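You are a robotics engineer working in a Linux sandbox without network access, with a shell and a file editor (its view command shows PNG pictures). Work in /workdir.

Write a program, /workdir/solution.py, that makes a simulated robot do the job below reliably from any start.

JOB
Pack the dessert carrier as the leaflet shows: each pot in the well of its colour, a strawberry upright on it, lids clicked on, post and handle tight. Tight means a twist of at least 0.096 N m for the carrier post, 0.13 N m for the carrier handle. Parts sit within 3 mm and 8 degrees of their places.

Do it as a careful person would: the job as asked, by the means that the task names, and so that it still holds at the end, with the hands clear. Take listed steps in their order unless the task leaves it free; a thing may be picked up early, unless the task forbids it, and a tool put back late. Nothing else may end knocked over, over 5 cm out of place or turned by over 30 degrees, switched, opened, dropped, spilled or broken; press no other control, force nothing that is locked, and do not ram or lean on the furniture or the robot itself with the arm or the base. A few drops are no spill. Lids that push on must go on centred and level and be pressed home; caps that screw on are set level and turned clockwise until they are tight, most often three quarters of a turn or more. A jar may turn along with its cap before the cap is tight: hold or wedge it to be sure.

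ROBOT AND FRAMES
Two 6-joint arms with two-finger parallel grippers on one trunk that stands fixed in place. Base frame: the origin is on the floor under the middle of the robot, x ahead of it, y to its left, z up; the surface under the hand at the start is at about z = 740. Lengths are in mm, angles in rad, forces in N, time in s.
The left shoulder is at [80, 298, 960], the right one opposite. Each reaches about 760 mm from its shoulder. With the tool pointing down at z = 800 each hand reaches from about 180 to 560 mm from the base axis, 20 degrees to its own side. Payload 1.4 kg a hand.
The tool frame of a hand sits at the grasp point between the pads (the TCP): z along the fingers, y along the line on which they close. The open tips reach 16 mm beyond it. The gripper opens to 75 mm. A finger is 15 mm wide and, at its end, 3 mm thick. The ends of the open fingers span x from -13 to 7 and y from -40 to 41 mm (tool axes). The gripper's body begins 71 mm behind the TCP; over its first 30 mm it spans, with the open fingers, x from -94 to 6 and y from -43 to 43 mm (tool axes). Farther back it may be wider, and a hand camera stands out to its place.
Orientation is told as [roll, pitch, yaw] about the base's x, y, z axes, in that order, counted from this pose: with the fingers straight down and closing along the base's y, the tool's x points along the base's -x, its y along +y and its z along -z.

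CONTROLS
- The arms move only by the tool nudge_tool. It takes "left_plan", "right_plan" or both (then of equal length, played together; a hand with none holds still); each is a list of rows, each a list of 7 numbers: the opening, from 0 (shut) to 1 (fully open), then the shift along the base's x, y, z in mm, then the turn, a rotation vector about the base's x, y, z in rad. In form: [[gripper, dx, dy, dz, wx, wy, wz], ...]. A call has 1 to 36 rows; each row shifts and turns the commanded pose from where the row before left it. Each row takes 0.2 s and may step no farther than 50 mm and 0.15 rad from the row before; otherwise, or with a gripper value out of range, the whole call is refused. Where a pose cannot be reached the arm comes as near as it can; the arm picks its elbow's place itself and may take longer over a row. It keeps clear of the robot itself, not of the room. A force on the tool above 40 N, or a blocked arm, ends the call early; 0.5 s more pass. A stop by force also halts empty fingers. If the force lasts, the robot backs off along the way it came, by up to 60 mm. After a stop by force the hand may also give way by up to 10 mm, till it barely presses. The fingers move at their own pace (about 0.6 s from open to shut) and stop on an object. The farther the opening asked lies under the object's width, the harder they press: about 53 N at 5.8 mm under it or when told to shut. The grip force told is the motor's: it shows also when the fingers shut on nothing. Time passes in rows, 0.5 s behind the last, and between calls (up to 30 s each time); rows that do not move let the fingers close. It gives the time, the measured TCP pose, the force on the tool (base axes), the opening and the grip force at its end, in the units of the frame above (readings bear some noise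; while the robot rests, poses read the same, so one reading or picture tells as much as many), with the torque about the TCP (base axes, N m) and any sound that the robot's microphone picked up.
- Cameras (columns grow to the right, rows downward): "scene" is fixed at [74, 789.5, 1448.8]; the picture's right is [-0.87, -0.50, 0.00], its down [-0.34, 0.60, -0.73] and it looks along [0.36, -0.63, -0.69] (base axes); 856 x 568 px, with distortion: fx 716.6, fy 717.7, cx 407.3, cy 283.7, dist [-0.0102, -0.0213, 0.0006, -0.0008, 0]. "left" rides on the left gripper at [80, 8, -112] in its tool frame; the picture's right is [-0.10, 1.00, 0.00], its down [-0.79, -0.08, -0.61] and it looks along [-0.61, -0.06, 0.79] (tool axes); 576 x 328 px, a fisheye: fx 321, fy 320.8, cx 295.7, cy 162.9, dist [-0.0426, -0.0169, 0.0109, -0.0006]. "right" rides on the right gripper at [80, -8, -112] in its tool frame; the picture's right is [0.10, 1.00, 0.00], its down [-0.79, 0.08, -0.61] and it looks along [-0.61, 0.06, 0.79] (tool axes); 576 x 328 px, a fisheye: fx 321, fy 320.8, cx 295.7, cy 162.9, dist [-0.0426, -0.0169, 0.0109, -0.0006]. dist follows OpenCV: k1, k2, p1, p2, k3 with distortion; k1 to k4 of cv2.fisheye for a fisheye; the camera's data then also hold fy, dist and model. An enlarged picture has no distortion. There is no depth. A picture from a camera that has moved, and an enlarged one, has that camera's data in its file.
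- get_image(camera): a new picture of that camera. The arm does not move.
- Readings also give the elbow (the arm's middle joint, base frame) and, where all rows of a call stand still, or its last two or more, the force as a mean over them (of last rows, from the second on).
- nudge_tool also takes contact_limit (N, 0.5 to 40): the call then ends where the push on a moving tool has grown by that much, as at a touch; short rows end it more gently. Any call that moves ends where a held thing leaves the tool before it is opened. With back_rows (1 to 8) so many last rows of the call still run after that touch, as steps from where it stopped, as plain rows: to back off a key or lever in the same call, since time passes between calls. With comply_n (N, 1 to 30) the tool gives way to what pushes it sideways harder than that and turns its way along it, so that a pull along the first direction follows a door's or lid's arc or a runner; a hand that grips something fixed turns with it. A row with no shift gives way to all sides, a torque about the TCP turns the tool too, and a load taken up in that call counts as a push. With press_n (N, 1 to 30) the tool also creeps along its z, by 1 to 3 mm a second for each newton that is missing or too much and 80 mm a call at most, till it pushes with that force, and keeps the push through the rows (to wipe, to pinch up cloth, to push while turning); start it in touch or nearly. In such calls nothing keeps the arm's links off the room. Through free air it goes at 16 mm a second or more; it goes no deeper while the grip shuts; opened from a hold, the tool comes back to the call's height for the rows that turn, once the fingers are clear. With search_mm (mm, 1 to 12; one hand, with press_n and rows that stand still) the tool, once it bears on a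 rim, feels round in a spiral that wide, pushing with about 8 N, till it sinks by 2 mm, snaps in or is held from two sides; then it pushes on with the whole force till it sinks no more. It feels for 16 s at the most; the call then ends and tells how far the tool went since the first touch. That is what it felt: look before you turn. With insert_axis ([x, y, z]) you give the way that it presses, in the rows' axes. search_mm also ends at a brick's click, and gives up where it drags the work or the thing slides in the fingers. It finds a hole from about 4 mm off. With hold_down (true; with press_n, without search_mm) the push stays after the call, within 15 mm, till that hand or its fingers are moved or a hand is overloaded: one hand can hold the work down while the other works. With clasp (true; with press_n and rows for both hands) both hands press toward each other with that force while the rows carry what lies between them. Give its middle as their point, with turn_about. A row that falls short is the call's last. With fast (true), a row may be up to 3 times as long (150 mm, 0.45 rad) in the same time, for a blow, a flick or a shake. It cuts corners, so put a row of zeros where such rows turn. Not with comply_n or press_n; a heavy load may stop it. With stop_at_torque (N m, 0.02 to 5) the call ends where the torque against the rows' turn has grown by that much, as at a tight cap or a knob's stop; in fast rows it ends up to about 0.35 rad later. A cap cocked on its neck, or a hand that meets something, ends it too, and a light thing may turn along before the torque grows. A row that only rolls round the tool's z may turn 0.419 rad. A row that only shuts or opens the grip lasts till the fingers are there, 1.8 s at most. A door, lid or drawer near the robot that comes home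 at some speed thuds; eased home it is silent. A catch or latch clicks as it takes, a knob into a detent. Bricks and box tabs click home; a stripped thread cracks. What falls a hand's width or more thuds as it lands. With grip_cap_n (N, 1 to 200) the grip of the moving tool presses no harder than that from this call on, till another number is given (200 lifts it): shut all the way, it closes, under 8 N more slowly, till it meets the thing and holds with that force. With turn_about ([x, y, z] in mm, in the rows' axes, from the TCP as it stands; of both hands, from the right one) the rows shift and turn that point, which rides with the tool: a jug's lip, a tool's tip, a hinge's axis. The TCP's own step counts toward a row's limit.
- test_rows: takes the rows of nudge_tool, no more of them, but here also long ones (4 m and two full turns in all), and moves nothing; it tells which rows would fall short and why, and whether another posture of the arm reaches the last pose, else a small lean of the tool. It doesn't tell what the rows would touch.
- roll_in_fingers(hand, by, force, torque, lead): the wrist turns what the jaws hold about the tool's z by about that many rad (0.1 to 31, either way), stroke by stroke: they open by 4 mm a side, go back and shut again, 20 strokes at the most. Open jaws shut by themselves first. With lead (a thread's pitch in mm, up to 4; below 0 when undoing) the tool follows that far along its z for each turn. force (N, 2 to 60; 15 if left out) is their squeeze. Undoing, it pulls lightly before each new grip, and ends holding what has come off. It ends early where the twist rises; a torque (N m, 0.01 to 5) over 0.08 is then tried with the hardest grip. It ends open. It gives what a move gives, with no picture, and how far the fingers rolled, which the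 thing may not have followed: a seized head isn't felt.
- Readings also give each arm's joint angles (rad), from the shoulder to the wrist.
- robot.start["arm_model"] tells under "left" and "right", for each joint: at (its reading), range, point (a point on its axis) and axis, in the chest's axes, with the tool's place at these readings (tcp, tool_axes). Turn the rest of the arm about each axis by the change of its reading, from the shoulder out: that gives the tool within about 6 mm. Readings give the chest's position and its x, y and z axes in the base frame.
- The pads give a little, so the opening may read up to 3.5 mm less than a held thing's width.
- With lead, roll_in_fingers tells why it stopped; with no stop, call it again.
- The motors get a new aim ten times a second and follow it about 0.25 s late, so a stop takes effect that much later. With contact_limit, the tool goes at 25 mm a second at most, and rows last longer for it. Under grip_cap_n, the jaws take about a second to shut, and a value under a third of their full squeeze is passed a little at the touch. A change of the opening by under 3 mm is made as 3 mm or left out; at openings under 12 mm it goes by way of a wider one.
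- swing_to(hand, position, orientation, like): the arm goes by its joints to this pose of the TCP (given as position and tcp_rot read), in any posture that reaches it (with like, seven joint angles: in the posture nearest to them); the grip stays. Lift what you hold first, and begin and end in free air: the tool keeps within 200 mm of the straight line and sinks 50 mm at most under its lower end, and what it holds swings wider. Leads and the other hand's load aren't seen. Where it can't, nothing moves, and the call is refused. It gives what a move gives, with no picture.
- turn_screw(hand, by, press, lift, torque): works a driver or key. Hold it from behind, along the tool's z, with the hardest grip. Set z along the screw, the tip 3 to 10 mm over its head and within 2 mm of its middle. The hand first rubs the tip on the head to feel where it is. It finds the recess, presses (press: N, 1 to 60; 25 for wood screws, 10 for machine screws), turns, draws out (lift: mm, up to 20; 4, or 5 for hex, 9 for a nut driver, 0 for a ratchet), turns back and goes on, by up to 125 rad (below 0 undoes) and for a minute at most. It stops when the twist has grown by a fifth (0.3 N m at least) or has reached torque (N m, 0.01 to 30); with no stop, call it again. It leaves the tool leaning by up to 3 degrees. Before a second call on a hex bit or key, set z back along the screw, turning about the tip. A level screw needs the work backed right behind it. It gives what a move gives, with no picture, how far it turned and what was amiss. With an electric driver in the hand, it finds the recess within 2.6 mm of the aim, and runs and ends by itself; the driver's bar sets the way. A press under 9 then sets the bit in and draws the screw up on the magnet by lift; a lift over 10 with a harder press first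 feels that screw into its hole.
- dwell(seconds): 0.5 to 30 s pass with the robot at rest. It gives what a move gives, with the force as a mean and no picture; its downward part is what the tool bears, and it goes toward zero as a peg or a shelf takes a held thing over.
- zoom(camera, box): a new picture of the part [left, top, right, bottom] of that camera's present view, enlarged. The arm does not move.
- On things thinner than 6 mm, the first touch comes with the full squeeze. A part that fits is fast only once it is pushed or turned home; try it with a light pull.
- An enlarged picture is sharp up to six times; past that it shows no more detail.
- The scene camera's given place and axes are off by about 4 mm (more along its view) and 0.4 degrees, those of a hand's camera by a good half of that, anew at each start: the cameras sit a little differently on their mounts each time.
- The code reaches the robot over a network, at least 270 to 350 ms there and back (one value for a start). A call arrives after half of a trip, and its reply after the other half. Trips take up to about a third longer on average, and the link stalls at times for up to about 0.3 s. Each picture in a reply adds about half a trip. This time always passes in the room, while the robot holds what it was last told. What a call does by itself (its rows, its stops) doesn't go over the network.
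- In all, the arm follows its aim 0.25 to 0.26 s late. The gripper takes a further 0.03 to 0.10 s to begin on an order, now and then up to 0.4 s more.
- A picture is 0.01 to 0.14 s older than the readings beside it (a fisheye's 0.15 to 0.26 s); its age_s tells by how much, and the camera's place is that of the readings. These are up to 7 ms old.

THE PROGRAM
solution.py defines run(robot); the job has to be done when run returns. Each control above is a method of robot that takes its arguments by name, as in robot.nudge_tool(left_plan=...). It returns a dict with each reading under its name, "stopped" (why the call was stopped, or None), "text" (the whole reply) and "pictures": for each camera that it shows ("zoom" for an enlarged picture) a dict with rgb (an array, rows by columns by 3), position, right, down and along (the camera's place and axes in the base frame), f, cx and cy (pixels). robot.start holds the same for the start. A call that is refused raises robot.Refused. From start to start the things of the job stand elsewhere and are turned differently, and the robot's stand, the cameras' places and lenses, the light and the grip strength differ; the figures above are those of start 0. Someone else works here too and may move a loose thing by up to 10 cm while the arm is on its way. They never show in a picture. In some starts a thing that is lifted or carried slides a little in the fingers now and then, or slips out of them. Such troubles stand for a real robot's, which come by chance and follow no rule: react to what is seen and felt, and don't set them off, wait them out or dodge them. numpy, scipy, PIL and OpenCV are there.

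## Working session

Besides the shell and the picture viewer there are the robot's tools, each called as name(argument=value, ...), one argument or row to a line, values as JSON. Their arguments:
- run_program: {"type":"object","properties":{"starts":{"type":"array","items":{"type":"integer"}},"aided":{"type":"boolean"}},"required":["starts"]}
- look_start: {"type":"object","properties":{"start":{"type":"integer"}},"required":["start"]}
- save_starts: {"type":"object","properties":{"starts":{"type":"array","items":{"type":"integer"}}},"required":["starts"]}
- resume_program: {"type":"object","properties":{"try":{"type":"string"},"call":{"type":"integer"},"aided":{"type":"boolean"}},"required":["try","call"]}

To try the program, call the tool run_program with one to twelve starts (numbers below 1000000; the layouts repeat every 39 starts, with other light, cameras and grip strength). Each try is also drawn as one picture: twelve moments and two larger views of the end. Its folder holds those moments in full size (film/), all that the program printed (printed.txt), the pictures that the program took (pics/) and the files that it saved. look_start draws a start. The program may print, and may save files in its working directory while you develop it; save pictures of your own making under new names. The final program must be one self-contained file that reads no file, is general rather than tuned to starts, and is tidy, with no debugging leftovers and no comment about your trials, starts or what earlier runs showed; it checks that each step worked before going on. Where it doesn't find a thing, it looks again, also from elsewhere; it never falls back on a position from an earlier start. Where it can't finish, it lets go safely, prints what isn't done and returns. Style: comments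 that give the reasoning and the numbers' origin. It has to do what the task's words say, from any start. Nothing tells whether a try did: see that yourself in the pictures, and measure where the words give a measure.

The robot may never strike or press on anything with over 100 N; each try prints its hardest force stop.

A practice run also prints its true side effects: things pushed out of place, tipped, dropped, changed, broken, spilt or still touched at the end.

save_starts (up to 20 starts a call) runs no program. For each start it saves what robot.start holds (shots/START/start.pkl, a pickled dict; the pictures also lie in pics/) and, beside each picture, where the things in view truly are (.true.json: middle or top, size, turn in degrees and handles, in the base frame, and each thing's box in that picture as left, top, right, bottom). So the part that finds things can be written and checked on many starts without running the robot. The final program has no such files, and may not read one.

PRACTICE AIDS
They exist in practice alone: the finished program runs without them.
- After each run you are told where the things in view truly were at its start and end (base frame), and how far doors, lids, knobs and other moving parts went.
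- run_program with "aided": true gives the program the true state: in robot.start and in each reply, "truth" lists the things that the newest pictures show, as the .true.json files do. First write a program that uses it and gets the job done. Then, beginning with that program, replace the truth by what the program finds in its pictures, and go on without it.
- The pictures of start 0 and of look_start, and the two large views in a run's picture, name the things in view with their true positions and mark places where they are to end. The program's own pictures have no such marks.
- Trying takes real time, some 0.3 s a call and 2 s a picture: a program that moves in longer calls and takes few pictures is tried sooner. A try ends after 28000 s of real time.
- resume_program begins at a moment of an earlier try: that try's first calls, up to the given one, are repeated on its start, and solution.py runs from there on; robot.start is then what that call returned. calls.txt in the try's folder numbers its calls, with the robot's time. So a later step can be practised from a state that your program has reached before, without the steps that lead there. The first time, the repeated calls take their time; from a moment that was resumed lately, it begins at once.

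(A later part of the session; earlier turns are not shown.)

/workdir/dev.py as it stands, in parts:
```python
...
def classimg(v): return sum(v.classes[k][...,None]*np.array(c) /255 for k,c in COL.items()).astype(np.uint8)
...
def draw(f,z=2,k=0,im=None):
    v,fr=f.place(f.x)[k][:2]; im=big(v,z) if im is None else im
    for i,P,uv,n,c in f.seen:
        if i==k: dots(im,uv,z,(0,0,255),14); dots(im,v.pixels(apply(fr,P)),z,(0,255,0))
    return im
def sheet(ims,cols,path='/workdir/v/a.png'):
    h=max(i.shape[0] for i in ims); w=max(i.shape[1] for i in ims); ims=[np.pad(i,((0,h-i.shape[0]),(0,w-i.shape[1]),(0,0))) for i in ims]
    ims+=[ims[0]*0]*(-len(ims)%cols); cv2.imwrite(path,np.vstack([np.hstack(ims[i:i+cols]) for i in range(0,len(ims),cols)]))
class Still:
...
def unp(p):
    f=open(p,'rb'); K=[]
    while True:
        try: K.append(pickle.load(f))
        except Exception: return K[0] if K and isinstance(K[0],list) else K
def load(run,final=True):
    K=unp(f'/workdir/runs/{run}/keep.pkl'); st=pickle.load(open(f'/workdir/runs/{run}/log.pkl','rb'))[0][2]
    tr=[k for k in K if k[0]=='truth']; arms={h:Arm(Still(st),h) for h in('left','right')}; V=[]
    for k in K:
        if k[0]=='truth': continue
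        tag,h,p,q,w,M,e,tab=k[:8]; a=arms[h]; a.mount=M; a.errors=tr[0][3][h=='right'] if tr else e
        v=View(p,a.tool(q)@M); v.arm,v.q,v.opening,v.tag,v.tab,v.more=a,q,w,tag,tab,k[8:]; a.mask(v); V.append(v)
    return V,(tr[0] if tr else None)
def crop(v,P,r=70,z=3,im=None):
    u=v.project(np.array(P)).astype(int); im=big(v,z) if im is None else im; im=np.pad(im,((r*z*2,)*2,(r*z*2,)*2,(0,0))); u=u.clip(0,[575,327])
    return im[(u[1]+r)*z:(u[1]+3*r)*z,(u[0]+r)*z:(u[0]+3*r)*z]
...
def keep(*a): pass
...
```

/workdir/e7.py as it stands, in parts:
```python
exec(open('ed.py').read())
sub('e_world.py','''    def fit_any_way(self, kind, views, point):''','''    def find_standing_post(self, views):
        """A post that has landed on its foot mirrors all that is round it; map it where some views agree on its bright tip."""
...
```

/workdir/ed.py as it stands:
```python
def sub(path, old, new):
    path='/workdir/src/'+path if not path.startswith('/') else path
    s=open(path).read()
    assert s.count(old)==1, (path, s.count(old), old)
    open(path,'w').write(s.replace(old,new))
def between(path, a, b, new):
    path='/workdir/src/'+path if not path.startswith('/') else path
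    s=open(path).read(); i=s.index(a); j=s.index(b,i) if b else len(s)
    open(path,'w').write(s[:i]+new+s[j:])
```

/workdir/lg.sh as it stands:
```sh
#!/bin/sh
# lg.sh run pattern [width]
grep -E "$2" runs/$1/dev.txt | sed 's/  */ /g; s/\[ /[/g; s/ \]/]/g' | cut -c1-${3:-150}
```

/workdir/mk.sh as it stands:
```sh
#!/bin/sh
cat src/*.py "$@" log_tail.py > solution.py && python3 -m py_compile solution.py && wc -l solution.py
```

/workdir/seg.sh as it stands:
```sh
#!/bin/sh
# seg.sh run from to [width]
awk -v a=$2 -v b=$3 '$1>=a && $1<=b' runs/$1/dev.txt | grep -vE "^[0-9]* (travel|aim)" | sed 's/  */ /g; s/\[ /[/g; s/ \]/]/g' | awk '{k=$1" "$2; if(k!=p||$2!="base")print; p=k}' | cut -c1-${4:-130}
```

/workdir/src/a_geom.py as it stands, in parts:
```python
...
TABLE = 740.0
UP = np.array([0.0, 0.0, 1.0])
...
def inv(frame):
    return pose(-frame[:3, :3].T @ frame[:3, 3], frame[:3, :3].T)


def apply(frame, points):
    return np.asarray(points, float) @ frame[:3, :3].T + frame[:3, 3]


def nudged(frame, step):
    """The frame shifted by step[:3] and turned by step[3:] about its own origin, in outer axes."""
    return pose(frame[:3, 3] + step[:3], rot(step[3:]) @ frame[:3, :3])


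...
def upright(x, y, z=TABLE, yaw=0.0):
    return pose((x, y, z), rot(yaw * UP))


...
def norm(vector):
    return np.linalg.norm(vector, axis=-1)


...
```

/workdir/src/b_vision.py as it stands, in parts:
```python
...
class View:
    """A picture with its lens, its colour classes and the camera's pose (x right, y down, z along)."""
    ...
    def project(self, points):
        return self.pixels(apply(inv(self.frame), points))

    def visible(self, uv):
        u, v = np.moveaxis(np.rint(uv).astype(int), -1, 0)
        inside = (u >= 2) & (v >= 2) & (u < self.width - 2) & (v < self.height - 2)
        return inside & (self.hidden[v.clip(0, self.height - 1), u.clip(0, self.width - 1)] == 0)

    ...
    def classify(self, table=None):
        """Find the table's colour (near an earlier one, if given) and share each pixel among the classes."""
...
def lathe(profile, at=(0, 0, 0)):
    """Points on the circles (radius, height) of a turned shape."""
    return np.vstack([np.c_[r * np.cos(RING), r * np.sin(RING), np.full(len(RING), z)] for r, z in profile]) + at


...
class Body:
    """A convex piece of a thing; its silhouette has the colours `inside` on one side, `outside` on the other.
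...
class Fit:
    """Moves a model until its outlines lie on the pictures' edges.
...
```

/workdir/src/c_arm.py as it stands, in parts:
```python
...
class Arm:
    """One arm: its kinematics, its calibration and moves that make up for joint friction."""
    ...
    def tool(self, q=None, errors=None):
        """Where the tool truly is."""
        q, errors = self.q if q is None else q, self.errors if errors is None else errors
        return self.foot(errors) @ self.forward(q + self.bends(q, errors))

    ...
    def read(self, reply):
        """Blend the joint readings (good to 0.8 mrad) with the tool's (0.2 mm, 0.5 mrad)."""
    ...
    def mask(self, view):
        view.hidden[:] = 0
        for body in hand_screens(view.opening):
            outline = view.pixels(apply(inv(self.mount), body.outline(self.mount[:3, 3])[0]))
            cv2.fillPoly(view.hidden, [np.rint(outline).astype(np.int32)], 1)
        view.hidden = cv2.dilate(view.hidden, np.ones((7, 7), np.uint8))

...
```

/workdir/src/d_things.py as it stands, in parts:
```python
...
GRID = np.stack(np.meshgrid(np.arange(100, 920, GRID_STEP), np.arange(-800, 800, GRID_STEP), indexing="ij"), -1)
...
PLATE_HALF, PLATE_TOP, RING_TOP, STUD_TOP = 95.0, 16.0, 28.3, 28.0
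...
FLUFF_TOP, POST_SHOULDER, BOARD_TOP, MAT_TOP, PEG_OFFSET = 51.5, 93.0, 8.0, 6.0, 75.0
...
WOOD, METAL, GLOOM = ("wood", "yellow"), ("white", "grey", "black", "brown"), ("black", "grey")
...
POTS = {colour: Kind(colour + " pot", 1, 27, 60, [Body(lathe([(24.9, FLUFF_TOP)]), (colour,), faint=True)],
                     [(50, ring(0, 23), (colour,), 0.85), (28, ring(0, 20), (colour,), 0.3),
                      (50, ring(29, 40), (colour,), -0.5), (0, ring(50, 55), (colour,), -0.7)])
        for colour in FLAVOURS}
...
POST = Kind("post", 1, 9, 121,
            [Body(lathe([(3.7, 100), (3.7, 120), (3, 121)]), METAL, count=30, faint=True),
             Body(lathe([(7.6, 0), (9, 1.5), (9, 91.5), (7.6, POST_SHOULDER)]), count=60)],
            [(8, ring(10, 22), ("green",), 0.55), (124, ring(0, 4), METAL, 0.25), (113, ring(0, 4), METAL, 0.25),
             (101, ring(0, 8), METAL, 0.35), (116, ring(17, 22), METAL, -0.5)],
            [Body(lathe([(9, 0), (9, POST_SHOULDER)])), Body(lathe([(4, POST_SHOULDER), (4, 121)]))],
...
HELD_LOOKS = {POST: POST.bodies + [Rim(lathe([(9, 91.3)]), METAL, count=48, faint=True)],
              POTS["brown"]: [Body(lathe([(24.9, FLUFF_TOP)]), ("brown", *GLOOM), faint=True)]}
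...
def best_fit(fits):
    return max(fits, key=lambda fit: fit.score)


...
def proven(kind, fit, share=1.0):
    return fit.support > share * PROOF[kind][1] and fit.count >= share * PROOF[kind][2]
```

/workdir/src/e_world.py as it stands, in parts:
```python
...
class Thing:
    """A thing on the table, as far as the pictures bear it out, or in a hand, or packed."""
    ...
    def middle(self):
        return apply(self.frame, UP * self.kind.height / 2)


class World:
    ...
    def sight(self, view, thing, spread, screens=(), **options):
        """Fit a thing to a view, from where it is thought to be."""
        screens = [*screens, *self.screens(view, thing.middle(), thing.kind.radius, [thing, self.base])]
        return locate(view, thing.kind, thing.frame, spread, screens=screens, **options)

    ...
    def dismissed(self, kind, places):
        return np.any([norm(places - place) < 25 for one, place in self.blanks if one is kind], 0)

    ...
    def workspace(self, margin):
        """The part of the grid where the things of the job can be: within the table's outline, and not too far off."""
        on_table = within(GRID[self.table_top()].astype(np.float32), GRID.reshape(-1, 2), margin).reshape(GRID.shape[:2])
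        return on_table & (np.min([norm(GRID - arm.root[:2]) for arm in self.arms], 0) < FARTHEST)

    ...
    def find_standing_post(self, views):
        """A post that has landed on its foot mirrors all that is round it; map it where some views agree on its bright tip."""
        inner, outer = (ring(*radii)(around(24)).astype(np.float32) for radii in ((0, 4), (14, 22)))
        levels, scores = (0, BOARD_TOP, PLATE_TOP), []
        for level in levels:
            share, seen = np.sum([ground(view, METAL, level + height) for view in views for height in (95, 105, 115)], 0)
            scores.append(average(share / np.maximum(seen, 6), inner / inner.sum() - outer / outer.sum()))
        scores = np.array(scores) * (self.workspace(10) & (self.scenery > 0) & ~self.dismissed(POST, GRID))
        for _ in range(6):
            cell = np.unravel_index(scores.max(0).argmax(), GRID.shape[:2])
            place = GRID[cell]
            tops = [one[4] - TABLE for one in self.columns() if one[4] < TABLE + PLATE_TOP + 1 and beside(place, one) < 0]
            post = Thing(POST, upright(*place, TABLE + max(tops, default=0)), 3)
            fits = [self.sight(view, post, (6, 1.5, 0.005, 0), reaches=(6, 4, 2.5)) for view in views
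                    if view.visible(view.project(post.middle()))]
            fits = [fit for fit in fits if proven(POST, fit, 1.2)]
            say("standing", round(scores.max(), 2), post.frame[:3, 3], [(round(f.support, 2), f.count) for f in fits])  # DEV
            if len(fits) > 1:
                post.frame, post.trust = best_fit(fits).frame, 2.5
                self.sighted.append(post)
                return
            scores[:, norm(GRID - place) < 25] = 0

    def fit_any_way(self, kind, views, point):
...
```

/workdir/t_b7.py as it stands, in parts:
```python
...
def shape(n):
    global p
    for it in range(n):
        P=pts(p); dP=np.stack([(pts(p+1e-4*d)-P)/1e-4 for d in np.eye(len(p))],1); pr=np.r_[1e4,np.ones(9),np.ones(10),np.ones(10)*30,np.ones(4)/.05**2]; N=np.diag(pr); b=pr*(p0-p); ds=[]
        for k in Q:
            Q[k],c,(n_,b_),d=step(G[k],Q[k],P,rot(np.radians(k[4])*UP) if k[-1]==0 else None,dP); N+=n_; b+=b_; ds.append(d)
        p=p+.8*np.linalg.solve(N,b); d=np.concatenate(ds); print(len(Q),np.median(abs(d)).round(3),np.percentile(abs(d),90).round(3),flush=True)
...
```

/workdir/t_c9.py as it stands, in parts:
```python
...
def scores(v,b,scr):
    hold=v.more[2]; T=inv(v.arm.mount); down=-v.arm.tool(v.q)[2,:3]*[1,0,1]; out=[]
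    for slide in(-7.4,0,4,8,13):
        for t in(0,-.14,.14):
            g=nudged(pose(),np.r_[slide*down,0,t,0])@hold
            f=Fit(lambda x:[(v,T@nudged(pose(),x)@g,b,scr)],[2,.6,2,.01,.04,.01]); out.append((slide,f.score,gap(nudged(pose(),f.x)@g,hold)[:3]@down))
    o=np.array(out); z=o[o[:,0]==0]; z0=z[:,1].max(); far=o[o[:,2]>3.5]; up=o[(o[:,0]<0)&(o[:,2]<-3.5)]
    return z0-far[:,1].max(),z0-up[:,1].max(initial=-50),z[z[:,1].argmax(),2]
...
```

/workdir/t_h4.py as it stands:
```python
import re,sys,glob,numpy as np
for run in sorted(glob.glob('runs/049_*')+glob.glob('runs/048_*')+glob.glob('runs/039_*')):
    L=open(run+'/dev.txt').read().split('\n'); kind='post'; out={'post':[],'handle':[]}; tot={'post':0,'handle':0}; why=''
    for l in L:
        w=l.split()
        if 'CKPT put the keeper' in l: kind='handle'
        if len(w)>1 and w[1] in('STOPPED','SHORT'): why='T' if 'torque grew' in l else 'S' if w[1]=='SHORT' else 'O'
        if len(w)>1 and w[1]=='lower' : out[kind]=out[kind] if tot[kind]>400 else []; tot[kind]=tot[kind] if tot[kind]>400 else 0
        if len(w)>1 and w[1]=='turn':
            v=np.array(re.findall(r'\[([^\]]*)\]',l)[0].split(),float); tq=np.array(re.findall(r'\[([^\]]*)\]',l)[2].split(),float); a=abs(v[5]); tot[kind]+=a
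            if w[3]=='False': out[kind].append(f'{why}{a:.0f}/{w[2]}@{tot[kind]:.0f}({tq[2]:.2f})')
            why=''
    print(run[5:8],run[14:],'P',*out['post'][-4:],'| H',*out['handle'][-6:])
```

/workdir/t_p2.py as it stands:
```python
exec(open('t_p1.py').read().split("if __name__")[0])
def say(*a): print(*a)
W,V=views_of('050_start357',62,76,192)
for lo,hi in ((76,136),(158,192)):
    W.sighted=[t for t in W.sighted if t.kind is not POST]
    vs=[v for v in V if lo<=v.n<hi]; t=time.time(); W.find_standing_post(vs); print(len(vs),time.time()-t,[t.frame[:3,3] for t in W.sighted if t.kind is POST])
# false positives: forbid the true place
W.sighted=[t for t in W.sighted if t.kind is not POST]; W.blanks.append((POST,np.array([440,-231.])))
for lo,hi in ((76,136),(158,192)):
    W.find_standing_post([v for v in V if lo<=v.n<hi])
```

```bash
cd /workdir && python3 - <<'E'
exec(open('ed.py').read())
sub('e_world.py','''            post = Thing(POST, upright(*place, TABLE + max(tops, default=0)), 3)
            fits = [self.sight(view, post, (6, 1.5, 0.005, 0), reaches=(6, 4, 2.5)) for view in views
                    if view.visible(view.project(post.middle()))]
            fits = [fit for fit in fits if proven(POST, fit, 1.2)]
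''','''            post = Thing(POST, upright(*place, TABLE + max(tops, default=0)), 3)
            fits = [self.sight(view, post, (6, 1.5, 0.005, 0), reaches=(6, 4, 2.5)) for view in views
                    if view.visible(view.project(post.middle()))]
''')
sub('e_world.py','''            if len(fits) > 1:
                post.frame, post.trust = best_fit(fits).frame, 2.5
''','''            if sum(proven(POST, fit, 1.2) for fit in fits) > 1:
                post.trust = 2.5
''')
sub('e_world.py','''        levels, scores = (0, BOARD_TOP, PLATE_TOP), []
        for level in levels:
''','''        scores = []
        for level in (0, BOARD_TOP, PLATE_TOP):
''')
sub('e_world.py','''        scores = np.array(scores) * (self.workspace(10) & (self.scenery > 0) & ~self.dismissed(POST, GRID))
        for _ in range(6):
            cell = np.unravel_index(scores.max(0).argmax(), GRID.shape[:2])
            place = GRID[cell]
''','''        scores = np.max(scores, 0) * (self.workspace(10) & (self.scenery > 0) & ~self.dismissed(POST, GRID))
        for _ in range(6):
            place = GRID[np.unravel_index(scores.argmax(), scores.shape)]
''')
sub('e_world.py','''            scores[:, norm(GRID - place) < 25] = 0
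''','''            scores[norm(GRID - place) < 25] = 0
''')
E
python3 t_p2.py | cut -c1-150 | head -6; cat modes.py; grep -n "def dev_steps" -A22 ex12.py
```

```text
367 367
standing 0.75 [ 440. -232.  740.] [(np.float64(0.78), 61), (np.float64(0.78), 61), (np.float64(0.83), 59), (np.float64(0.92), 70), (np.float64(0.81), 
27 2.1340861320495605 [array([ 440., -232.,  740.])]
standing 0.6 [ 440. -236.  740.] [(np.float64(0.79), 56), (np.float64(0.89), 68), (np.float64(0.77), 61)]
17 1.0485079288482666 [array([ 440., -236.,  740.])]
standing 0.59 [676. 416. 740.] [(np.float64(0.47), 37), (np.float64(0.2), 11), (np.float64(0.14), 5), (np.float64(0.27), 21), (np.float64(0.19), 15), 
import dv,sys
M=eval(sys.argv[1]); T=int(sys.argv[2]) if len(sys.argv)>2 else 2; R=sys.argv[3] if len(sys.argv)>3 else ''
open('/workdir/ex12.py','w').write(f'''

TRIES={T}; RESUME='/workdir/runs/{R}'
MODES={[(dv.start(s)['right_position']+dv.start(s)['left_position'],m) for s,m in M.items()]!r}
def dev_steps(W,S):
    p=np.r_[W.robot.start.get('right_position',[0]*3),W.robot.start.get('left_position',[0]*3)]; mode=next((m for q,m in MODES if norm(p-q)<8),'all')
    if hasattr(W,'dev_last'): S=S[[n for n,_ in S].index(W.dev_last)+1:]; mode=MODES[0][1] if MODES else 'all'
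    if mode=='tip':
        def tip():
            t=min(W.loose(BERRY),key=lambda t:norm(t.frame[:2,3]-(299,314))); a=W.arms[0]; W.use(a); a.opening=39
            for yaw in YAWS[::4]:
                for lean in (0.26,-0.3):
                    g=W.hovering(a,t.frame@grasp(GRIPS[BERRY],yaw,lean))
                    if W.roomy(a,g,15): W.travel(a,g); keep('tip',a.look(),t.frame)
        return [S[0],('tip',tip)]
    if mode=='grip':
        def around_it(kind):
            t=min(W.loose(kind),key=lambda t:abs(norm(t.frame[:2,3]-W.arms[int(t.frame[1,3]<0)].root[:2])-370)); a=W.arms[int(t.frame[1,3]<0)]
            sh=grasps(GRIPS[kind],YAWS); c=W.rate_pick(a,t,t.frame@sh)+LEAN_COSTS[:,None]; g=sh[np.unravel_index(c.argmin(),c.shape)]
            GRIPS[kind]=GRIPS[kind]._replace(force=1); W.take(a,t,g); a.held=None; return a,a.width
        def row(a,w,n=1,**k):
            for j in range(1):
                r=W.robot.nudge_tool(**{{a.name+'_plan':[[w/75,0,0,.1*(-1)**i,0,0,0] for i in range(2*n)] if n else [[w/75,0,0,0,0,0,0]]}},**k); a.read(r)
            return f"{{a.width}}/{{a.squeeze}}"
        def wait(a): a.read(W.robot.dwell(seconds=.5)); return f"{{a.width}}/{{a.squeeze}}"
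        def done(a,kind): a.grip(GRIPS[kind].opening); W.move(a,backed(a.tool(),60),16)
        def pos():
            a,w=around_it(BERRY); say('EXP pos',w); o=w+.6
            for rep in range(22):
                row(a,o+5,0,grip_cap_n=200); r=row(a,o,0); f=a.squeeze; say('E pos',round(o,1),r,row(a,o,1) if f>1.2 else '')
                o+=np.clip((f-2.4)/2.3,-.6,.6)
            done(a,BERRY)
        def cap(kind,c,n):
            a,w=around_it(kind); say('EXP cap',kind.name,w)
            for rep in range(n):
                row(a,w+9+rep%5*.7,0,grip_cap_n=200); say('E cap',kind.name[:3],c,row(a,0,0,grip_cap_n=c),row(a,0,1))
            done(a,kind)
        return [S[0],('e1',pos),('e2',lambda:cap(BERRY,1,20)),('e3',lambda:cap(LID,2,8)),S[-1]]
    if mode[:4]=='drop':
        rng=np.random.default_rng(int(abs(p).sum()*10)); P=list(POTS.values()); rng.shuffle(P); D=[]
        def drop(kind,onbase):
            a=W.fetch(kind); t=a.held; g=raised(a.tool(),40)
            if onbase: g=g.copy(); g[:3,3]=W.base.frame[:3,3]+[*rng.uniform(-60,60,2),g[2,3]-TABLE+25]; g=W.put_poses(t,upright(*g[:2,3],TABLE+100)); g=g[a.room(a.solve(g)).argmax()]
            g=nudged(g,np.r_[0,0,0,rng.uniform(.25,.5)*heading(rng.uniform(0,7))])
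            if a.room(a.solve(g))<0: g=raised(a.tool(),40)
            W.travel(a,g); a.held=None; a.opening=OPEN; to=(W.base.frame[:3,3]-g[:3,3])*[1,1,0]; to=to/norm(to)*50
            a.glide(a.line(a.tool(),shifted(a.tool(),to+UP*10))) or a.grip(OPEN); D.append(kind); W.move(a,a.above(a.tool(),960),30)
        def views():
            W.robot.dwell(seconds=10); T={{}}
            for a in W.arms:
                for pl in LOOKOUTS:
                    keep('again',*W.scan(a,[pl]))
                    for t in LOG.L[-1][2].get('truth') or []: T[(t['name'],tuple(t['centre']))]=t
            W.dev_truth=list(T.values())
        def close():
            for t in W.dev_truth:
                if t.get('tilt',0)>5 and 'handle' not in t['name']:
                    c=np.array(t['centre']); a=min(W.arms,key=lambda a:norm(a.root[:2]-c[:2])); W.use(a); say('FALLEN',t['name'],t['centre'],t['tilt'],t['yaw'])
                    for turn in(-1.2,0,1.2):
                        g=W.eyeing(a,c,turn,1010,0.3)
                        if g is not None: W.travel(a,g); keep('close '+t['name'],a.look(),t)
        kinds=[POST,PACK,P[0],P[1],BERRY,BERRY,LID,LID]; on=rng.permutation(8)<2
        if mode=='drop1': on[:]=0; on[0]=1
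        def safe(f,*a):
            def g():
                try: f(*a)
                except Trouble as e: say('TROUBLE',e); [setattr(a,'held',None) for a in W.arms]
            return g
        return [S[0],*[(f'drop {{k}}',safe(drop,K,o)) for k,(K,o) in enumerate(zip(kinds,on))],('views',safe(views)),('close',safe(close))]
    pick={{'lid':lambda n:'find' in n or 'yellow' in n or 'brown' in n,'handle':lambda n:not any(w in n for w in('pot','pack')),'base':lambda n:any(w in n for w in('find','base','post')),'all':lambda n:True,'fruit':lambda n:'find' in n or 'pot' in n,'find':lambda n:'find' in n}}[mode]
    return [s for s in S if pick(s[0]) or 'back' in s[0]]
''')
5:def dev_steps(W,S):
6-    p=np.r_[W.robot.start.get('right_position',[0]*3),W.robot.start.get('left_position',[0]*3)]; mode=next((m for q,m in MODES if norm(p-q)<8),'all')
7-    if hasattr(W,'dev_last'): S=S[[n for n,_ in S].index(W.dev_last)+1:]; mode=MODES[0][1] if MODES else 'all'
8-    if mode=='tip':
9-        def tip():
10-            t=min(W.loose(BERRY),key=lambda t:norm(t.frame[:2,3]-(299,314))); a=W.arms[0]; W.use(a); a.opening=39
11-            for yaw in YAWS[::4]:
12-                for lean in (0.26,-0.3):
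13-                    g=W.hovering(a,t.frame@grasp(GRIPS[BERRY],yaw,lean))
14-                    if W.roomy(a,g,15): W.travel(a,g); keep('tip',a.look(),t.frame)
15-        return [S[0],('tip',tip)]
16-    if mode=='grip':
17-        def around_it(kind):
18-            t=min(W.loose(kind),key=lambda t:abs(norm(t.frame[:2,3]-W.arms[int(t.frame[1,3]<0)].root[:2])-370)); a=W.arms[int(t.frame[1,3]<0)]
19-            sh=grasps(GRIPS[kind],YAWS); c=W.rate_pick(a,t,t.frame@sh)+LEAN_COSTS[:,None]; g=sh[np.unravel_index(c.argmin(),c.shape)]
20-            GRIPS[kind]=GRIPS[kind]._replace(force=1); W.take(a,t,g); a.held=None; return a,a.width
21-        def row(a,w,n=1,**k):
22-            for j in range(1):
23-                r=W.robot.nudge_tool(**{a.name+'_plan':[[w/75,0,0,.1*(-1)**i,0,0,0] for i in range(2*n)] if n else [[w/75,0,0,0,0,0,0]]},**k); a.read(r)
24-            return f"{a.width}/{a.squeeze}"
25-        def wait(a): a.read(W.robot.dwell(seconds=.5)); return f"{a.width}/{a.squeeze}"
26-        def done(a,kind): a.grip(GRIPS[kind].opening); W.move(a,backed(a.tool(),60),16)
27-        def pos():
```

```bash
cd /workdir && for r in 351 353 356 359 361 366 367; do echo == $r; ./lg.sh 050_start$r 'TROUBLE|STOPPED|SOUND thud' 130 | grep -v -i torque | head -12; done; python3 t_h4.py 050 2>&1 | tail -25 | cut -c1-200
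```

```text
== 351
62 TROUBLE the strawberry could not be picked up
436 TROUBLE the brown pot does not go into its place
439 TROUBLE the carrier base is not where it was
736 STOPPED nudge_tool stopped in row 8 (right hand): the held thing left the tool; the commanded pose is now the measured one
738 TROUBLE the right arm did not get to its goal
843 TROUBLE the handle could not be passed from hand to hand
== 353
325 TROUBLE the brown pot has not stayed in its place
555 TROUBLE the lid does not click on
802 TROUBLE the handle has not caught its thread
== 356
56 TROUBLE the carrier base is not where it was
448 TROUBLE the strawberry is not well in its place
619 STOPPED nudge_tool stopped in row 12 (left hand): the held thing left the tool; the commanded pose is now the measured one
621 TROUBLE the left arm did not get to its goal
788 STOPPED nudge_tool stopped in row 36 (right hand): the held thing left the tool; the commanded pose is now the measured one
790 TROUBLE the right arm did not get to its goal
== 359
657 TROUBLE the handle has not caught its thread
== 361
204 TROUBLE the cool pack is not well in its place
453 TROUBLE the strawberry is not well in its place
== 366
421 TROUBLE the strawberry is not well in its place
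== 367
348 STOPPED nudge_tool stopped in row 9 (left hand): the held thing left the tool; the commanded pose is now the measured one
348 SOUND thud
350 TROUBLE the left arm did not get to its goal
039 294 P T29/180@1438(-0.09) T2/180@1440(-0.09) | H T72/100@645(-0.01) T2/100@1475(0.02) T2/100@1476(-0.01)
039 296 P T176/180@1435(-0.08) T4/180@1439(-0.02) | H T31/180@1469(0.00) T1/170@1470(0.00)
039 297 P T5/180@1433(-0.04) T5/180@1438(0.03) | H T18/30@18(0.03) T7/180@335(0.04) T6/180@520(0.00) T5/180@526(0.01) T40/180@1464(-0.07) T4/120@1468(-0.03)
039 300 P | H
039 302 P T157/180@1416(-0.03) T8/180@1424(0.03) | H T32/70@152(-0.02) T23/40@175(-0.02) T50/60@357(0.03) T68/70@1085(-0.01) T24/120@1469(-0.03) T13/90@1483(0.04)
048 313 P T14/180@1433(-0.08) T5/180@1438(-0.11) | H T5/180@5(-0.04) T19/180@1463(0.00) T5/170@1467(0.02)
048 315 P T63/180@1442(-0.12) T6/180@1448(0.04) | H T1/180@1(-0.03) T37/50@38(-0.02) T64/100@654(0.02) T36/40@691(-0.02) T52/80@1464(-0.02) T16/130@1481(0.01)
048 316 P T178/180@1437(-0.03) T3/180@1440(-0.12) | H T11/120@11(-0.04) T50/60@162(0.00) T5/10@167(0.01) T31/120@1469(-0.01) T5/90@1474(0.01)
048 319 P T44/180@1432(0.01) T9/180@1441(-0.01) | H
048 323 P T34/180@1433(-0.08) T7/180@1440(-0.09) | H
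048 324 P T171/180@1429(-0.08) T6/180@1435(0.03) | H T66/90@652(0.01) T62/80@834(0.02) T65/90@1009(0.03) T71/80@1200(0.00) T91/100@1481(0.01) T1/100@1483(-0.01)
048 326 P T52/180@1440(-0.06) T3/180@1443(-0.07) | H T43/80@183(0.00) T51/80@373(0.03) T51/90@545(0.01) T37/90@1434(0.03) T34/50@1468(-0.04) T2/110@1470(0.00)
048 329 P T173/180@1432(-0.04) T14/170@1446(-0.09) | H T66/80@999(0.02) T98/100@1468(0.02) T2/80@1470(-0.01)
048 330 P T94/150@1431(-0.04) T13/150@1444(-0.04) | H T65/110@65(-0.02) T66/100@432(0.01) T13/110@1457(-0.01) T10/80@1466(0.02)
048 337 P T177/180@1436(-0.03) T6/180@1441(0.05) | H T72/80@463(-0.04) T68/70@653(-0.03) T53/90@896(-0.01) T93/100@1469(0.02) T5/90@1474(0.04)
049 338 P T18/180@1425(-0.02) T5/180@1431(0.03) | H T64/80@920(-0.02) T8/10@1039(0.03) T67/70@1106(0.04) T49/80@1265(-0.01) T51/90@1446(0.01) T18/120@1464(0.01)
049 340 P T104/170@1434(-0.10) T7/180@1441(-0.04) | H T52/90@193(0.00)
049 342 P T7/150@7(0.04) T171/180@1436(-0.06) T5/180@1440(-0.03) | H T59/80@459(0.00) T8/20@467(0.00) T67/70@654(0.04) T66/110@1082(-0.01) T3/90@1473(-0.05) T2/90@1475(-0.01)
049 343 P T54/180@1433(-0.05) T5/180@1439(-0.01) | H
049 344 P T157/180@1416(-0.05) T27/180@1443(-0.05) T2/170@1445(-0.06) | H T2/120@2(-0.03) T67/70@540(0.00) T63/80@713(0.02) T9/100@1462(-0.01) T5/90@1468(-0.03)
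049 345 P T28/180@28(-0.03) T152/180@1440(-0.07) T3/180@1442(-0.08) | H T6/10@1038(-0.01) T10/10@1227(0.01) T48/90@1275(0.00) T16/90@1421(-0.02) T41/60@1462(-0.01) T7/110@1469(0.03)
049 347 P T48/180@1437(-0.05) T4/180@1441(-0.10) | H T2/180@2(-0.03) T7/180@718(-0.03) T25/170@1463(-0.02) T3/130@1466(-0.05)
049 348 P T31/180@1428(-0.02) T11/150@1439(-0.09) | H T4/40@877(0.00) T90/140@987(-0.01) T77/140@1334(0.03) T35/80@1408(0.00) T16/130@1455(-0.02) T15/110@1470(0.04)
049 349 P T51/180@1430(-0.09) T5/180@1435(0.01) | H T2/120@2(-0.01) T72/80@286(0.04) T3/90@1474(-0.03) T2/80@1476(0.00)
049 350 P T2/180@1439(-0.07) T3/180@1443(0.07) | H T31/50@548(-0.03) T14/30@731(0.01) T8/30@899(0.02) T6/30@905(-0.02) T11/180@1456(-0.03) T11/160@1466(0.01)
```

```bash
cd /workdir && python3 modes.py "{0:'base'}" 5 050_start357/ck_62.pkl && ./mk.sh ex12.py && grep -n "RESUME=" solution.py && grep -c find_standing_post solution.py; sed -i 's/^for run in .*/&/' t_h4.py; head -12 t_h4.py
```

```text
2692 solution.py
2574:TRIES=5; RESUME='/workdir/runs/050_start357/ck_62.pkl'
2
import re,sys,glob,numpy as np
for run in sorted(glob.glob('runs/049_*')+glob.glob('runs/048_*')+glob.glob('runs/039_*')):
    L=open(run+'/dev.txt').read().split('\n'); kind='post'; out={'post':[],'handle':[]}; tot={'post':0,'handle':0}; why=''
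    for l in L:
        w=l.split()
        if 'CKPT put the keeper' in l: kind='handle'
        if len(w)>1 and w[1] in('STOPPED','SHORT'): why='T' if 'torque grew' in l else 'S' if w[1]=='SHORT' else 'O'
        if len(w)>1 and w[1]=='lower' : out[kind]=out[kind] if tot[kind]>400 else []; tot[kind]=tot[kind] if tot[kind]>400 else 0
        if len(w)>1 and w[1]=='turn':
            v=np.array(re.findall(r'\[([^\]]*)\]',l)[0].split(),float); tq=np.array(re.findall(r'\[([^\]]*)\]',l)[2].split(),float); a=abs(v[5]); tot[kind]+=a
            if w[3]=='False': out[kind].append(f'{why}{a:.0f}/{w[2]}@{tot[kind]:.0f}({tq[2]:.2f})')
            why=''
```

resume_program(
  try="050_start357",
  call=62,
  aided=true,
)

```text
start 357: the program ran to its end; ended at 713 s after 242 calls; force stops 0; side effects: none; picture: runs/051_start357/film.png
truly, at the start (base frame, mm): carrier base middle [477.0, 65.0, 754.0], turned -123.0 degrees; strawberry fluff pot middle [377.0, 296.0, 770.0], turned 27.0 degrees; small strawberry middle [396.0, 420.0, 755.0], turned 132.0 degrees; lemon fluff pot middle [291.0, 491.0, 770.0], turned 99.0 degrees; small strawberry middle [291.0, 183.0, 755.0], turned 1.0 degrees; chocolate fluff pot middle [603.0, 390.0, 770.0], turned -80.0 degrees; small strawberry middle [277.0, 122.0, 755.0], turned -86.0 degrees; blueberry fluff pot middle [497.0, 513.0, 770.0], turned -109.0 degrees; small strawberry middle [259.0, 415.0, 761.0], turned -7.0 degrees; cool pack middle [546.0, 270.0, 774.0], turned -29.0 degrees; keeper disc middle [543.0, -187.0, 749.0], turned -89.0 degrees; dome lid middle [284.0, -124.0, 759.0], turned -122.0 degrees; dome lid middle [289.0, -226.0, 759.0], turned -160.0 degrees; dome lid middle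 [289.0, -18.0, 759.0], turned -104.0 degrees; dome lid middle [387.0, -132.0, 759.0], turned -32.0 degrees; carrier post middle [372.0, -330.0, 808.0], turned -91.0 degrees
truly, at the end (base frame, mm): carrier base middle [392.0, 79.0, 754.0], turned -123.0 degrees; strawberry fluff pot middle [377.0, 296.0, 770.0], turned 27.0 degrees; small strawberry middle [396.0, 420.0, 755.0], turned 132.0 degrees; lemon fluff pot middle [291.0, 491.0, 770.0], turned 99.0 degrees; small strawberry middle [291.0, 183.0, 755.0], turned 1.0 degrees; chocolate fluff pot middle [603.0, 390.0, 770.0], turned -80.0 degrees; small strawberry middle [277.0, 122.0, 755.0], turned -86.0 degrees; blueberry fluff pot middle [497.0, 513.0, 770.0], turned -109.0 degrees; small strawberry middle [259.0, 415.0, 761.0], turned -7.0 degrees; cool pack middle [391.0, 79.0, 789.0], turned -63.0 degrees; keeper disc middle [543.0, -187.0, 749.0], turned -89.0 degrees; dome lid middle [284.0, -124.0, 759.0], turned -122.0 degrees; dome lid middle [289.0, -226.0, 759.0], turned -160.0 degrees; dome lid middle [289.0, -18.0, 759.0], turned -104.0 degrees; dome lid middle [387.0, -132.0, 759.0], turned -32.0 degrees; carrier post middle [392.0, 79.0, 816.0], turned 61.0 degrees
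T 14 the right arm did not get to its goal
The carrier is packed.
real 507 cpu 34 calls 243 MB 283
```

```bash
cd /workdir; ./seg.sh 050_start351 44 63 150 | grep -v -E ' aim | base | travel' | head -24; echo ...; ./seg.sh 050_start351 360 441 150 | grep -v -E ' aim | travel' | head -22;  ./seg.sh 050_start351 430 441 150 | grep -v -E ' aim | travel'| tail -6; echo ...; ./seg.sh 050_start351 825 844 150 | grep -v -E ' aim | base | travel' | tail -10; echo; ./seg.sh 050_start353 305 326 150 | grep -v -E ' aim | travel' | tail -14; sed -n 1,14p src/a_geom.py
```

```text
44 cal right (np.float64(0.84), 293, array([-4.17, -1.1 , -0.82, -0.26, 0.26, -0.11]))
46 cal right (np.float64(0.72), 285, array([0.89, -0.02, 0.5 , -0.27, -0.48, -0.09]))
48 cal right (np.float64(0.85), 322, array([2.15, 0.58, -0. , 0.25, -0.33, -0.16]))
48 slab 0.84 107 [25.43 4.61 1.77 -0.03 0.54 -1.18]
48 slab 0.71 109 [4.83 -2.46 4.21 -0.1 -0.09 -1.77]
48 world [('yell', 573, 355, 740, 2.5), ('pink', 668, 315, 740, 2.5), ('pink', 620, 302, 739, 0.36), ('purp', 356, 502, 739, 2.5), ('stra', 433, 215, 
48 CKPT find the parts None
48 CKPT account for all of them None
48 site 3.7 [488. 63.83] [-120. -24.] ['strawberry']
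48 plan strawberry [317.17 45.03 740.09] 0.0 1 0.26 5
50 hover strawberry [-0.39 1.81 0.41 -0. 0. 0.]
52 near 0.0 0 [0. 0. 0. 0. 0. 0.]
53 plan strawberry [316.78 46.83 740.5] 0.0 0 0.26 32
56 unspotted 0.0 0
62 TROUBLE the strawberry could not be picked up
...
360 grip brown pot 53.1 16.4 -0.7 [0.11 -0.81 -1.22 -0.04 0.27 0.14]
361 put -0.1 6
363 held brown pot 0.67 36 [-2.66 -0.13 -1.98 0.09 -0.13 -0.11] 0
363 base 0.48 69 [1.07 1.96 2.07 -0.04 0. 0.28] [0.65 1.45 0.53 0.39 0.34 0.67]
367 dip [0. 0.] [1.51 2.28 12.82 0.59 -0.28 -0.03] [-1.68 -0.58 5.28]
369 held brown pot 0.52 28 [-0.65 0.12 -1.41 -0.09 0.86 0.11] 0
371 dip [1.73 1.] [3.29 3.76 13.97 0.3 -0.67 0.13] [-1.9 -1.75 6.39]
373 held brown pot 0.5 27 [-0.18 0.03 -0.94 -0.02 0.8 0.03] 0
374 dip [0. 2.] [3.56 4.12 14.53 -0.21 -0.81 0.23] [-1.87 -2.27 6.17]
376 held brown pot 0.56 30 [0.24 -0. -0.16 0. 0.37 -0.] 0
380 dip [-1.73 1.] [-1.46 5.12 11.72 -0.1 0.48 0.71] [-1.73 0.11 4.56]
382 held brown pot 0.46 24 [5.04 0.13 -6.31 -0.04 10.15 0.06] 5
386 dip [-1.73 -1.] [0.57 0.65 13.84 0.24 0.04 0.22] [-2.29 -0.36 8.01]
388 held brown pot 0.49 26 [-0.05 -0.03 0.48 0. -0.59 -0.01] 0
392 dip [-0. -2.] [0.64 0.26 13.68 0.46 0.36 -0.08] [-1.89 0.7 6.8]
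394 held brown pot 0.51 27 [-0.11 -0.04 0.08 0.01 -0.22 -0.02] 0
396 dip [1.73 -1.] [3.09 1.28 14.44 0.85 -0.13 -0.15] [-2.48 -0.78 7.37]
398 held brown pot 0.51 27 [-0.19 0.11 -0.55 -0.03 0.43 0.05] 0
401 dip [2.07 3.19] [4.92 3.83 15.1 1.3 -0.49 0.11] [-2.99 -0.32 8.94]
403 held brown pot 0.52 27 [0.09 -0. -0.07 -0. 0.16 0.] 0
406 dip [-1.73 3.39] [4.26 4.55 14.99 1.39 -0.13 0.11] [-1.45 0.83 8.19]
408 held brown pot 0.56 29 [-0.2 0.1 0.14 -0.03 -0.28 0.06] 0
436 TROUBLE the brown pot does not go into its place
437 put 1.2 8
439 held brown pot 0.46 24 [-0.12 0.04 -0.7 -0. 0.68 0.01] 0
439 base 0.24 46 [-1.09 -0.19 3.02 -0.07 0.08 -0.16] [1.07 1.51 0.5 0.4 0.36 0.68]
439 TROUBLE the carrier base is not where it was
440 place brown pot 1.1 1 [436. -244.]
...
825 hover handle [3.21 -6.88 -3.67 -0. 0.01 -0.24]
827 near 0.41 29 [0.66 -0.69 0.44 -0. 0. 0.48]
835 grip handle 17.2 36.4 -0.0 [-0.14 0.22 -1.03 0.14 0.09 0.14]
837 held handle 0.32 20 [0.3 0.03 0.09 -0.01 -0.08 -0.01] 0
837 meeting [[0.86 -0.28 -0.42 300.]
841 offer 0.11 4 [-0.7 -4.23 2.9 0.24 0.05 0.06]
843 near 0.0 0 [0. 0. 0. 0. 0. 0.]
843 TROUBLE the handle could not be passed from hand to hand
844 place handle 1.8 1 [392. -116.]

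311 CHECK brown pot 0.35 21 [0.73 0.18 -0.17 -0.03 0.02 0.]
317 stray brown pot 0.75 [468. -136. 802.]
317 stray brown pot 0.29 [504. -184. 748.]
317 stray brown pot 0.24 [452. -80. 748.]
317 stray brown pot 0.15 [376. -64. 766.]
317 anyway brown pot [468. -136. 802.] (np.float64(0.49), 81, array([-0.03, 0.01, -1.]), array([463.22, -137.56, 750.87]), np.float64(27.0), np.float6
317 plan brown pot [463.22 -137.56 750.87] 23.0 1 0.89 30
319 unspotted 0.32 19
325 stray brown pot 0.76 [468. -136. 802.]
325 stray brown pot 0.29 [504. -184. 748.]
325 stray brown pot 0.25 [460. -76. 748.]
325 stray brown pot 0.13 [376. -64. 766.]
325 anyway brown pot [468. -136. 802.] (np.float64(0.52), 83, array([0. , -0.06, 1.]), array([463.99, -136.92, 757.45]), np.float64(27.0), np.float64(
325 TROUBLE the brown pot has not stayed in its place
import functools
import itertools
from typing import NamedTuple

import cv2
import numpy as np
from scipy.ndimage import gaussian_filter1d, map_coordinates
from scipy.optimize import least_squares
from scipy.spatial.transform import Rotation

TABLE = 740.0
UP = np.array([0.0, 0.0, 1.0])
DOWN_AXES = np.diag([-1.0, 1.0, -1.0])  # tool axes at roll = pitch = yaw = 0
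```

```bash
cd /workdir && cat > t_p3.py <<'E'
exec(open('dev.py').read())
import itertools
ims=[]
B=POTS['brown']
for run in sorted(glob.glob('runs/050_*')+glob.glob('runs/049_*')+glob.glob('runs/048_*')):
    run=run[5:]
    K=[k for k in unp(f'runs/{run}/keep.pkl') if k[0]!='truth' and 'check brown' in k[0]]
    st=pickle.load(open(f'/workdir/runs/{run}/log.pkl','rb'))[0][2]
    for k in K:
        tag,h,p,q,w,M,e,tab=k[:8]; a=Arm(Still(st),h); a.mount=M; a.errors=e
        v=View(p,a.tool(q)@M); v.arm,v.q,v.opening=a,q,w; a.mask(v); v.classify(tab); fr=k[8]; out=[]
        for bodies in (B.bodies,HELD_LOOKS[B]):
            f=Fit(lambda x:[(v,inv(v.frame)@nudged(fr,x),bodies,[])],[3,3,2,.01,.01,1e-6],(8,4,2.5,2)); out.append(f"{f.support:.2f} {f.count} {f.x[:3].round(1)}")
            if f.support<0.6 and bodies is B.bodies: P=apply(fr,UP*50); ims+=[crop(v,P,70,2,draw(f,2)),crop(v,P,70,2,cv2.resize(classimg(v),None,fx=2,fy=2))]
        print(run[-3:],tag[:4],*out,sep=' | ')
sheet(ims[:12],4)
E
python3 t_p3.py
```

```text
313 | 335  | 0.85 51 [ 0.2  0.  -0.2] | 0.85 51 [ 0.2  0.  -0.2]
315 | 337  | 0.80 48 [-0. -0. -0.] | 0.80 48 [-0.   0.   0.1]
316 | 592  | 0.82 49 [ 0.3 -0.1 -0.4] | 0.82 49 [ 0.2 -0.  -0.2]
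323 | 354  | 0.67 40 [ 0.2 -0.1 -0.2] | 0.67 40 [ 0.1 -0.1 -0.2]
324 | 366  | 0.90 54 [ 0.2 -0.  -0.4] | 0.92 55 [ 0.1  0.  -0.2]
326 | 303  | 0.63 38 [ 0.1 -0.1 -0.1] | 0.72 43 [ 0. -0. -0.]
329 | 487  | 0.88 53 [-0.1  0.1 -0.3] | 0.87 52 [-0.1  0.1 -0.2]
330 | 317  | 0.78 47 [ 0.4 -0.1 -0.4] | 0.82 49 [ 0.3 -0.1 -0.3]
337 | 612  | 0.87 52 [ 0.3 -0.2 -0.3] | 0.87 52 [ 0.3 -0.1 -0.3]
338 | 350  | 0.88 53 [ 0.4 -0.1 -0.4] | 0.88 53 [ 0.3 -0.1 -0.3]
340 | 325  | 0.60 36 [ 0.1 -0.1 -0.1] | 0.73 44 [ 0.2 -0.4 -0.2]
342 | 306  | 0.93 56 [ 0.4 -0.2 -0.4] | 0.93 56 [ 0.3 -0.1 -0.3]
343 | 302  | 0.82 49 [ 0.1 -0.1 -0.1] | 0.82 49 [ 0.2  0.  -0.1]
344 | 403  | 0.90 54 [ 0.2 -0.1 -0.2] | 0.88 53 [ 0.1 -0.1 -0.2]
345 | 399  | 0.85 51 [ 0.4 -0.3 -0.6] | 0.90 54 [ 0.3 -0.2 -0.5]
347 | 338  | 0.70 42 [ 0.2 -0.3 -0.2] | 0.75 45 [ 0.4 -0.2 -0.1]
348 | 555  | 0.92 55 [ 0.2 -0.  -0.3] | 0.90 54 [ 0.1 -0.  -0.2]
349 | 320  | 0.70 42 [-0.1  0.1  0.2] | 0.68 41 [-0.1  0.   0.1]
350 | 323  | 0.77 46 [-0.1  0.1 -0.2] | 0.78 47 [-0.1  0.  -0.1]
351 | 499  | 0.85 51 [-0.   0.  -0.1] | 0.83 50 [-0.   0.  -0.1]
353 | 311  | 0.35 21 [ 0.1  0.  -0. ] | 0.38 23 [ 0.   0.1 -0. ]
353 | 375  | 0.90 54 [ 0.1  0.  -0.2] | 0.85 51 [ 0.   0.  -0.1]
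356 | 399  | 0.83 50 [ 0.2  0.2 -0.2] | 0.83 50 [ 0.3  0.  -0.2]
359 | 293  | 0.77 46 [ 0.1 -0.1 -0.1] | 0.77 46 [-0.  0.  0.]
360 | 301  | 0.68 41 [ 0.1 -0.3 -0.2] | 0.72 43 [ 0.  -0.  -0.1]
361 | 342  | 0.82 49 [ 0.1 -0.4 -0.4] | 0.82 49 [ 0.  -0.2 -0.2]
364 | 364  | 0.60 36 [ 0.1 -0.2 -0.1] | 0.65 39 [ 0.1 -0.2 -0.1]
366 | 308  | 0.87 52 [ 0. -0. -0.] | 0.88 53 [ 0.   0.1 -0. ]
367 | 412  | 0.82 49 [ 0.1 -0.2 -0.2] | 0.83 50 [-0.1 -0.  -0. ]
```

View /workdir/v/a.png

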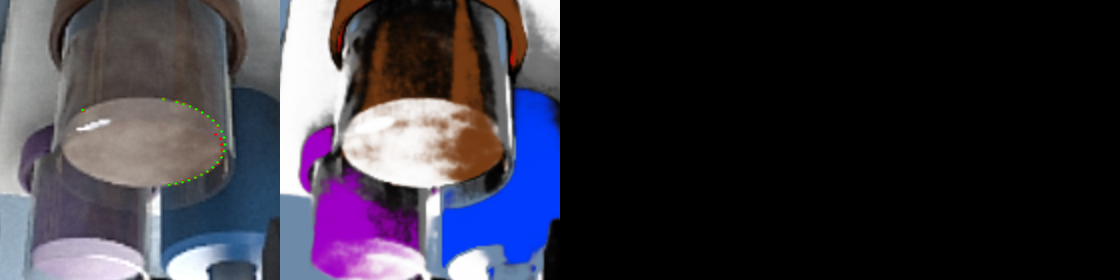

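```bash
cd /workdir && cat > t_p4.py <<'E'
exec(open('dev.py').read())
B=POTS['brown']; ims=[]
A=[Body(lathe([(24.9, FLUFF_TOP)]), ("brown", "white", *GLOOM), faint=True)]
rows={}
for run in sorted(glob.glob('runs/050_*')+glob.glob('runs/049_*')):
    run=run[5:]
    K=[k for k in unp(f'runs/{run}/keep.pkl') if k[0]!='truth' and any(t+' brown' in k[0] for t in('check','held','near'))]
    st=pickle.load(open(f'/workdir/runs/{run}/log.pkl','rb'))[0][2]
    for k in K:
        tag,h,p,q,w,M,e,tab=k[:8]; a=Arm(Still(st),h); a.mount=M; a.errors=e
        v=View(p,a.tool(q)@M); v.arm,v.q,v.opening=a,q,w; a.mask(v); v.classify(tab); fr=k[8]; held='held' in tag
        if held: fr=a.tool(q)@fr
        F=[Fit(lambda x:[(v,inv(v.frame)@nudged(fr,x),bodies,[])],[2,2,2,.02,.02,1e-6],(10,5,3,2)) for bodies in (HELD_LOOKS[B] if held else B.bodies,A)]
        d=F[1].x[:3]-F[0].x[:3]; rows.setdefault(tag.split()[1],[]).append([F[0].support,F[1].support,norm(d)])
        if F[0].support<0.56 or norm(d)>1:
            print(run[-3:],tag,*[f"{f.support:.2f}" for f in F],d.round(1))
            if len(ims)<12 and (run[-3:]!='351' or len(ims)<10) and (norm(d)>1 or tag[:3] in('369','382','439')): P=apply(fr,UP*50); ims+=[crop(v,P,110,1,draw(f,1)) for f in F]
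for t,r in rows.items(): print(t,len(r),np.mean(r,0),np.min(r,0),np.max(r,0))
sheet(ims,6)
E
python3 t_p4.py
```

```text
344 369 near brown pot 0.08 0.53 [-0.3  0.2  3.6]
344 377 held brown pot 0.50 0.56 [ 0. -0.  0.]
351 356 near brown pot 0.18 0.35 [-0.   0.   0.1]
351 373 held brown pot 0.54 0.50 [0.  0.  0.1]
351 376 held brown pot 0.56 0.56 [0.1 0.  0. ]
351 382 held brown pot 0.39 0.40 [0.4 0.  0. ]
351 388 held brown pot 0.51 0.53 [-0.  0.  0.]
351 394 held brown pot 0.49 0.49 [-0.1 -0.   0. ]
351 398 held brown pot 0.51 0.51 [-0. -0.  0.]
351 403 held brown pot 0.51 0.52 [-0.1 -0.   0. ]
351 408 held brown pot 0.53 0.53 [-0. -0.  0.]
351 415 held brown pot 0.55 0.55 [-0. -0.  0.]
351 422 held brown pot 0.55 0.55 [-0. -0.  0.]
351 431 held brown pot 0.53 0.55 [-0. -0.  0.]
351 439 held brown pot 0.45 0.45 [-0. -0.  0.]
353 301 held brown pot 0.23 0.40 [-0.  -0.4 -1. ]
353 311 check brown pot 0.35 0.90 [-0.2  0.1 -0.1]
356 388 held brown pot 0.45 0.45 [ 0. -0.  0.]
356 392 held brown pot 0.33 0.33 [-0.  0. -0.]
360 281 near brown pot 0.53 0.60 [-0.1  0.1  0. ]
near 26 [0.71 0.77 0.27] [0.08 0.35 0.03] [0.93 0.9  3.61]
held 45 [0.66 0.69 0.07] [0.23 0.33 0.  ] [0.93 1.   1.02]
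check 20 [0.78 0.83 0.09] [0.35 0.68 0.01] [0.93 0.93 0.21]
```

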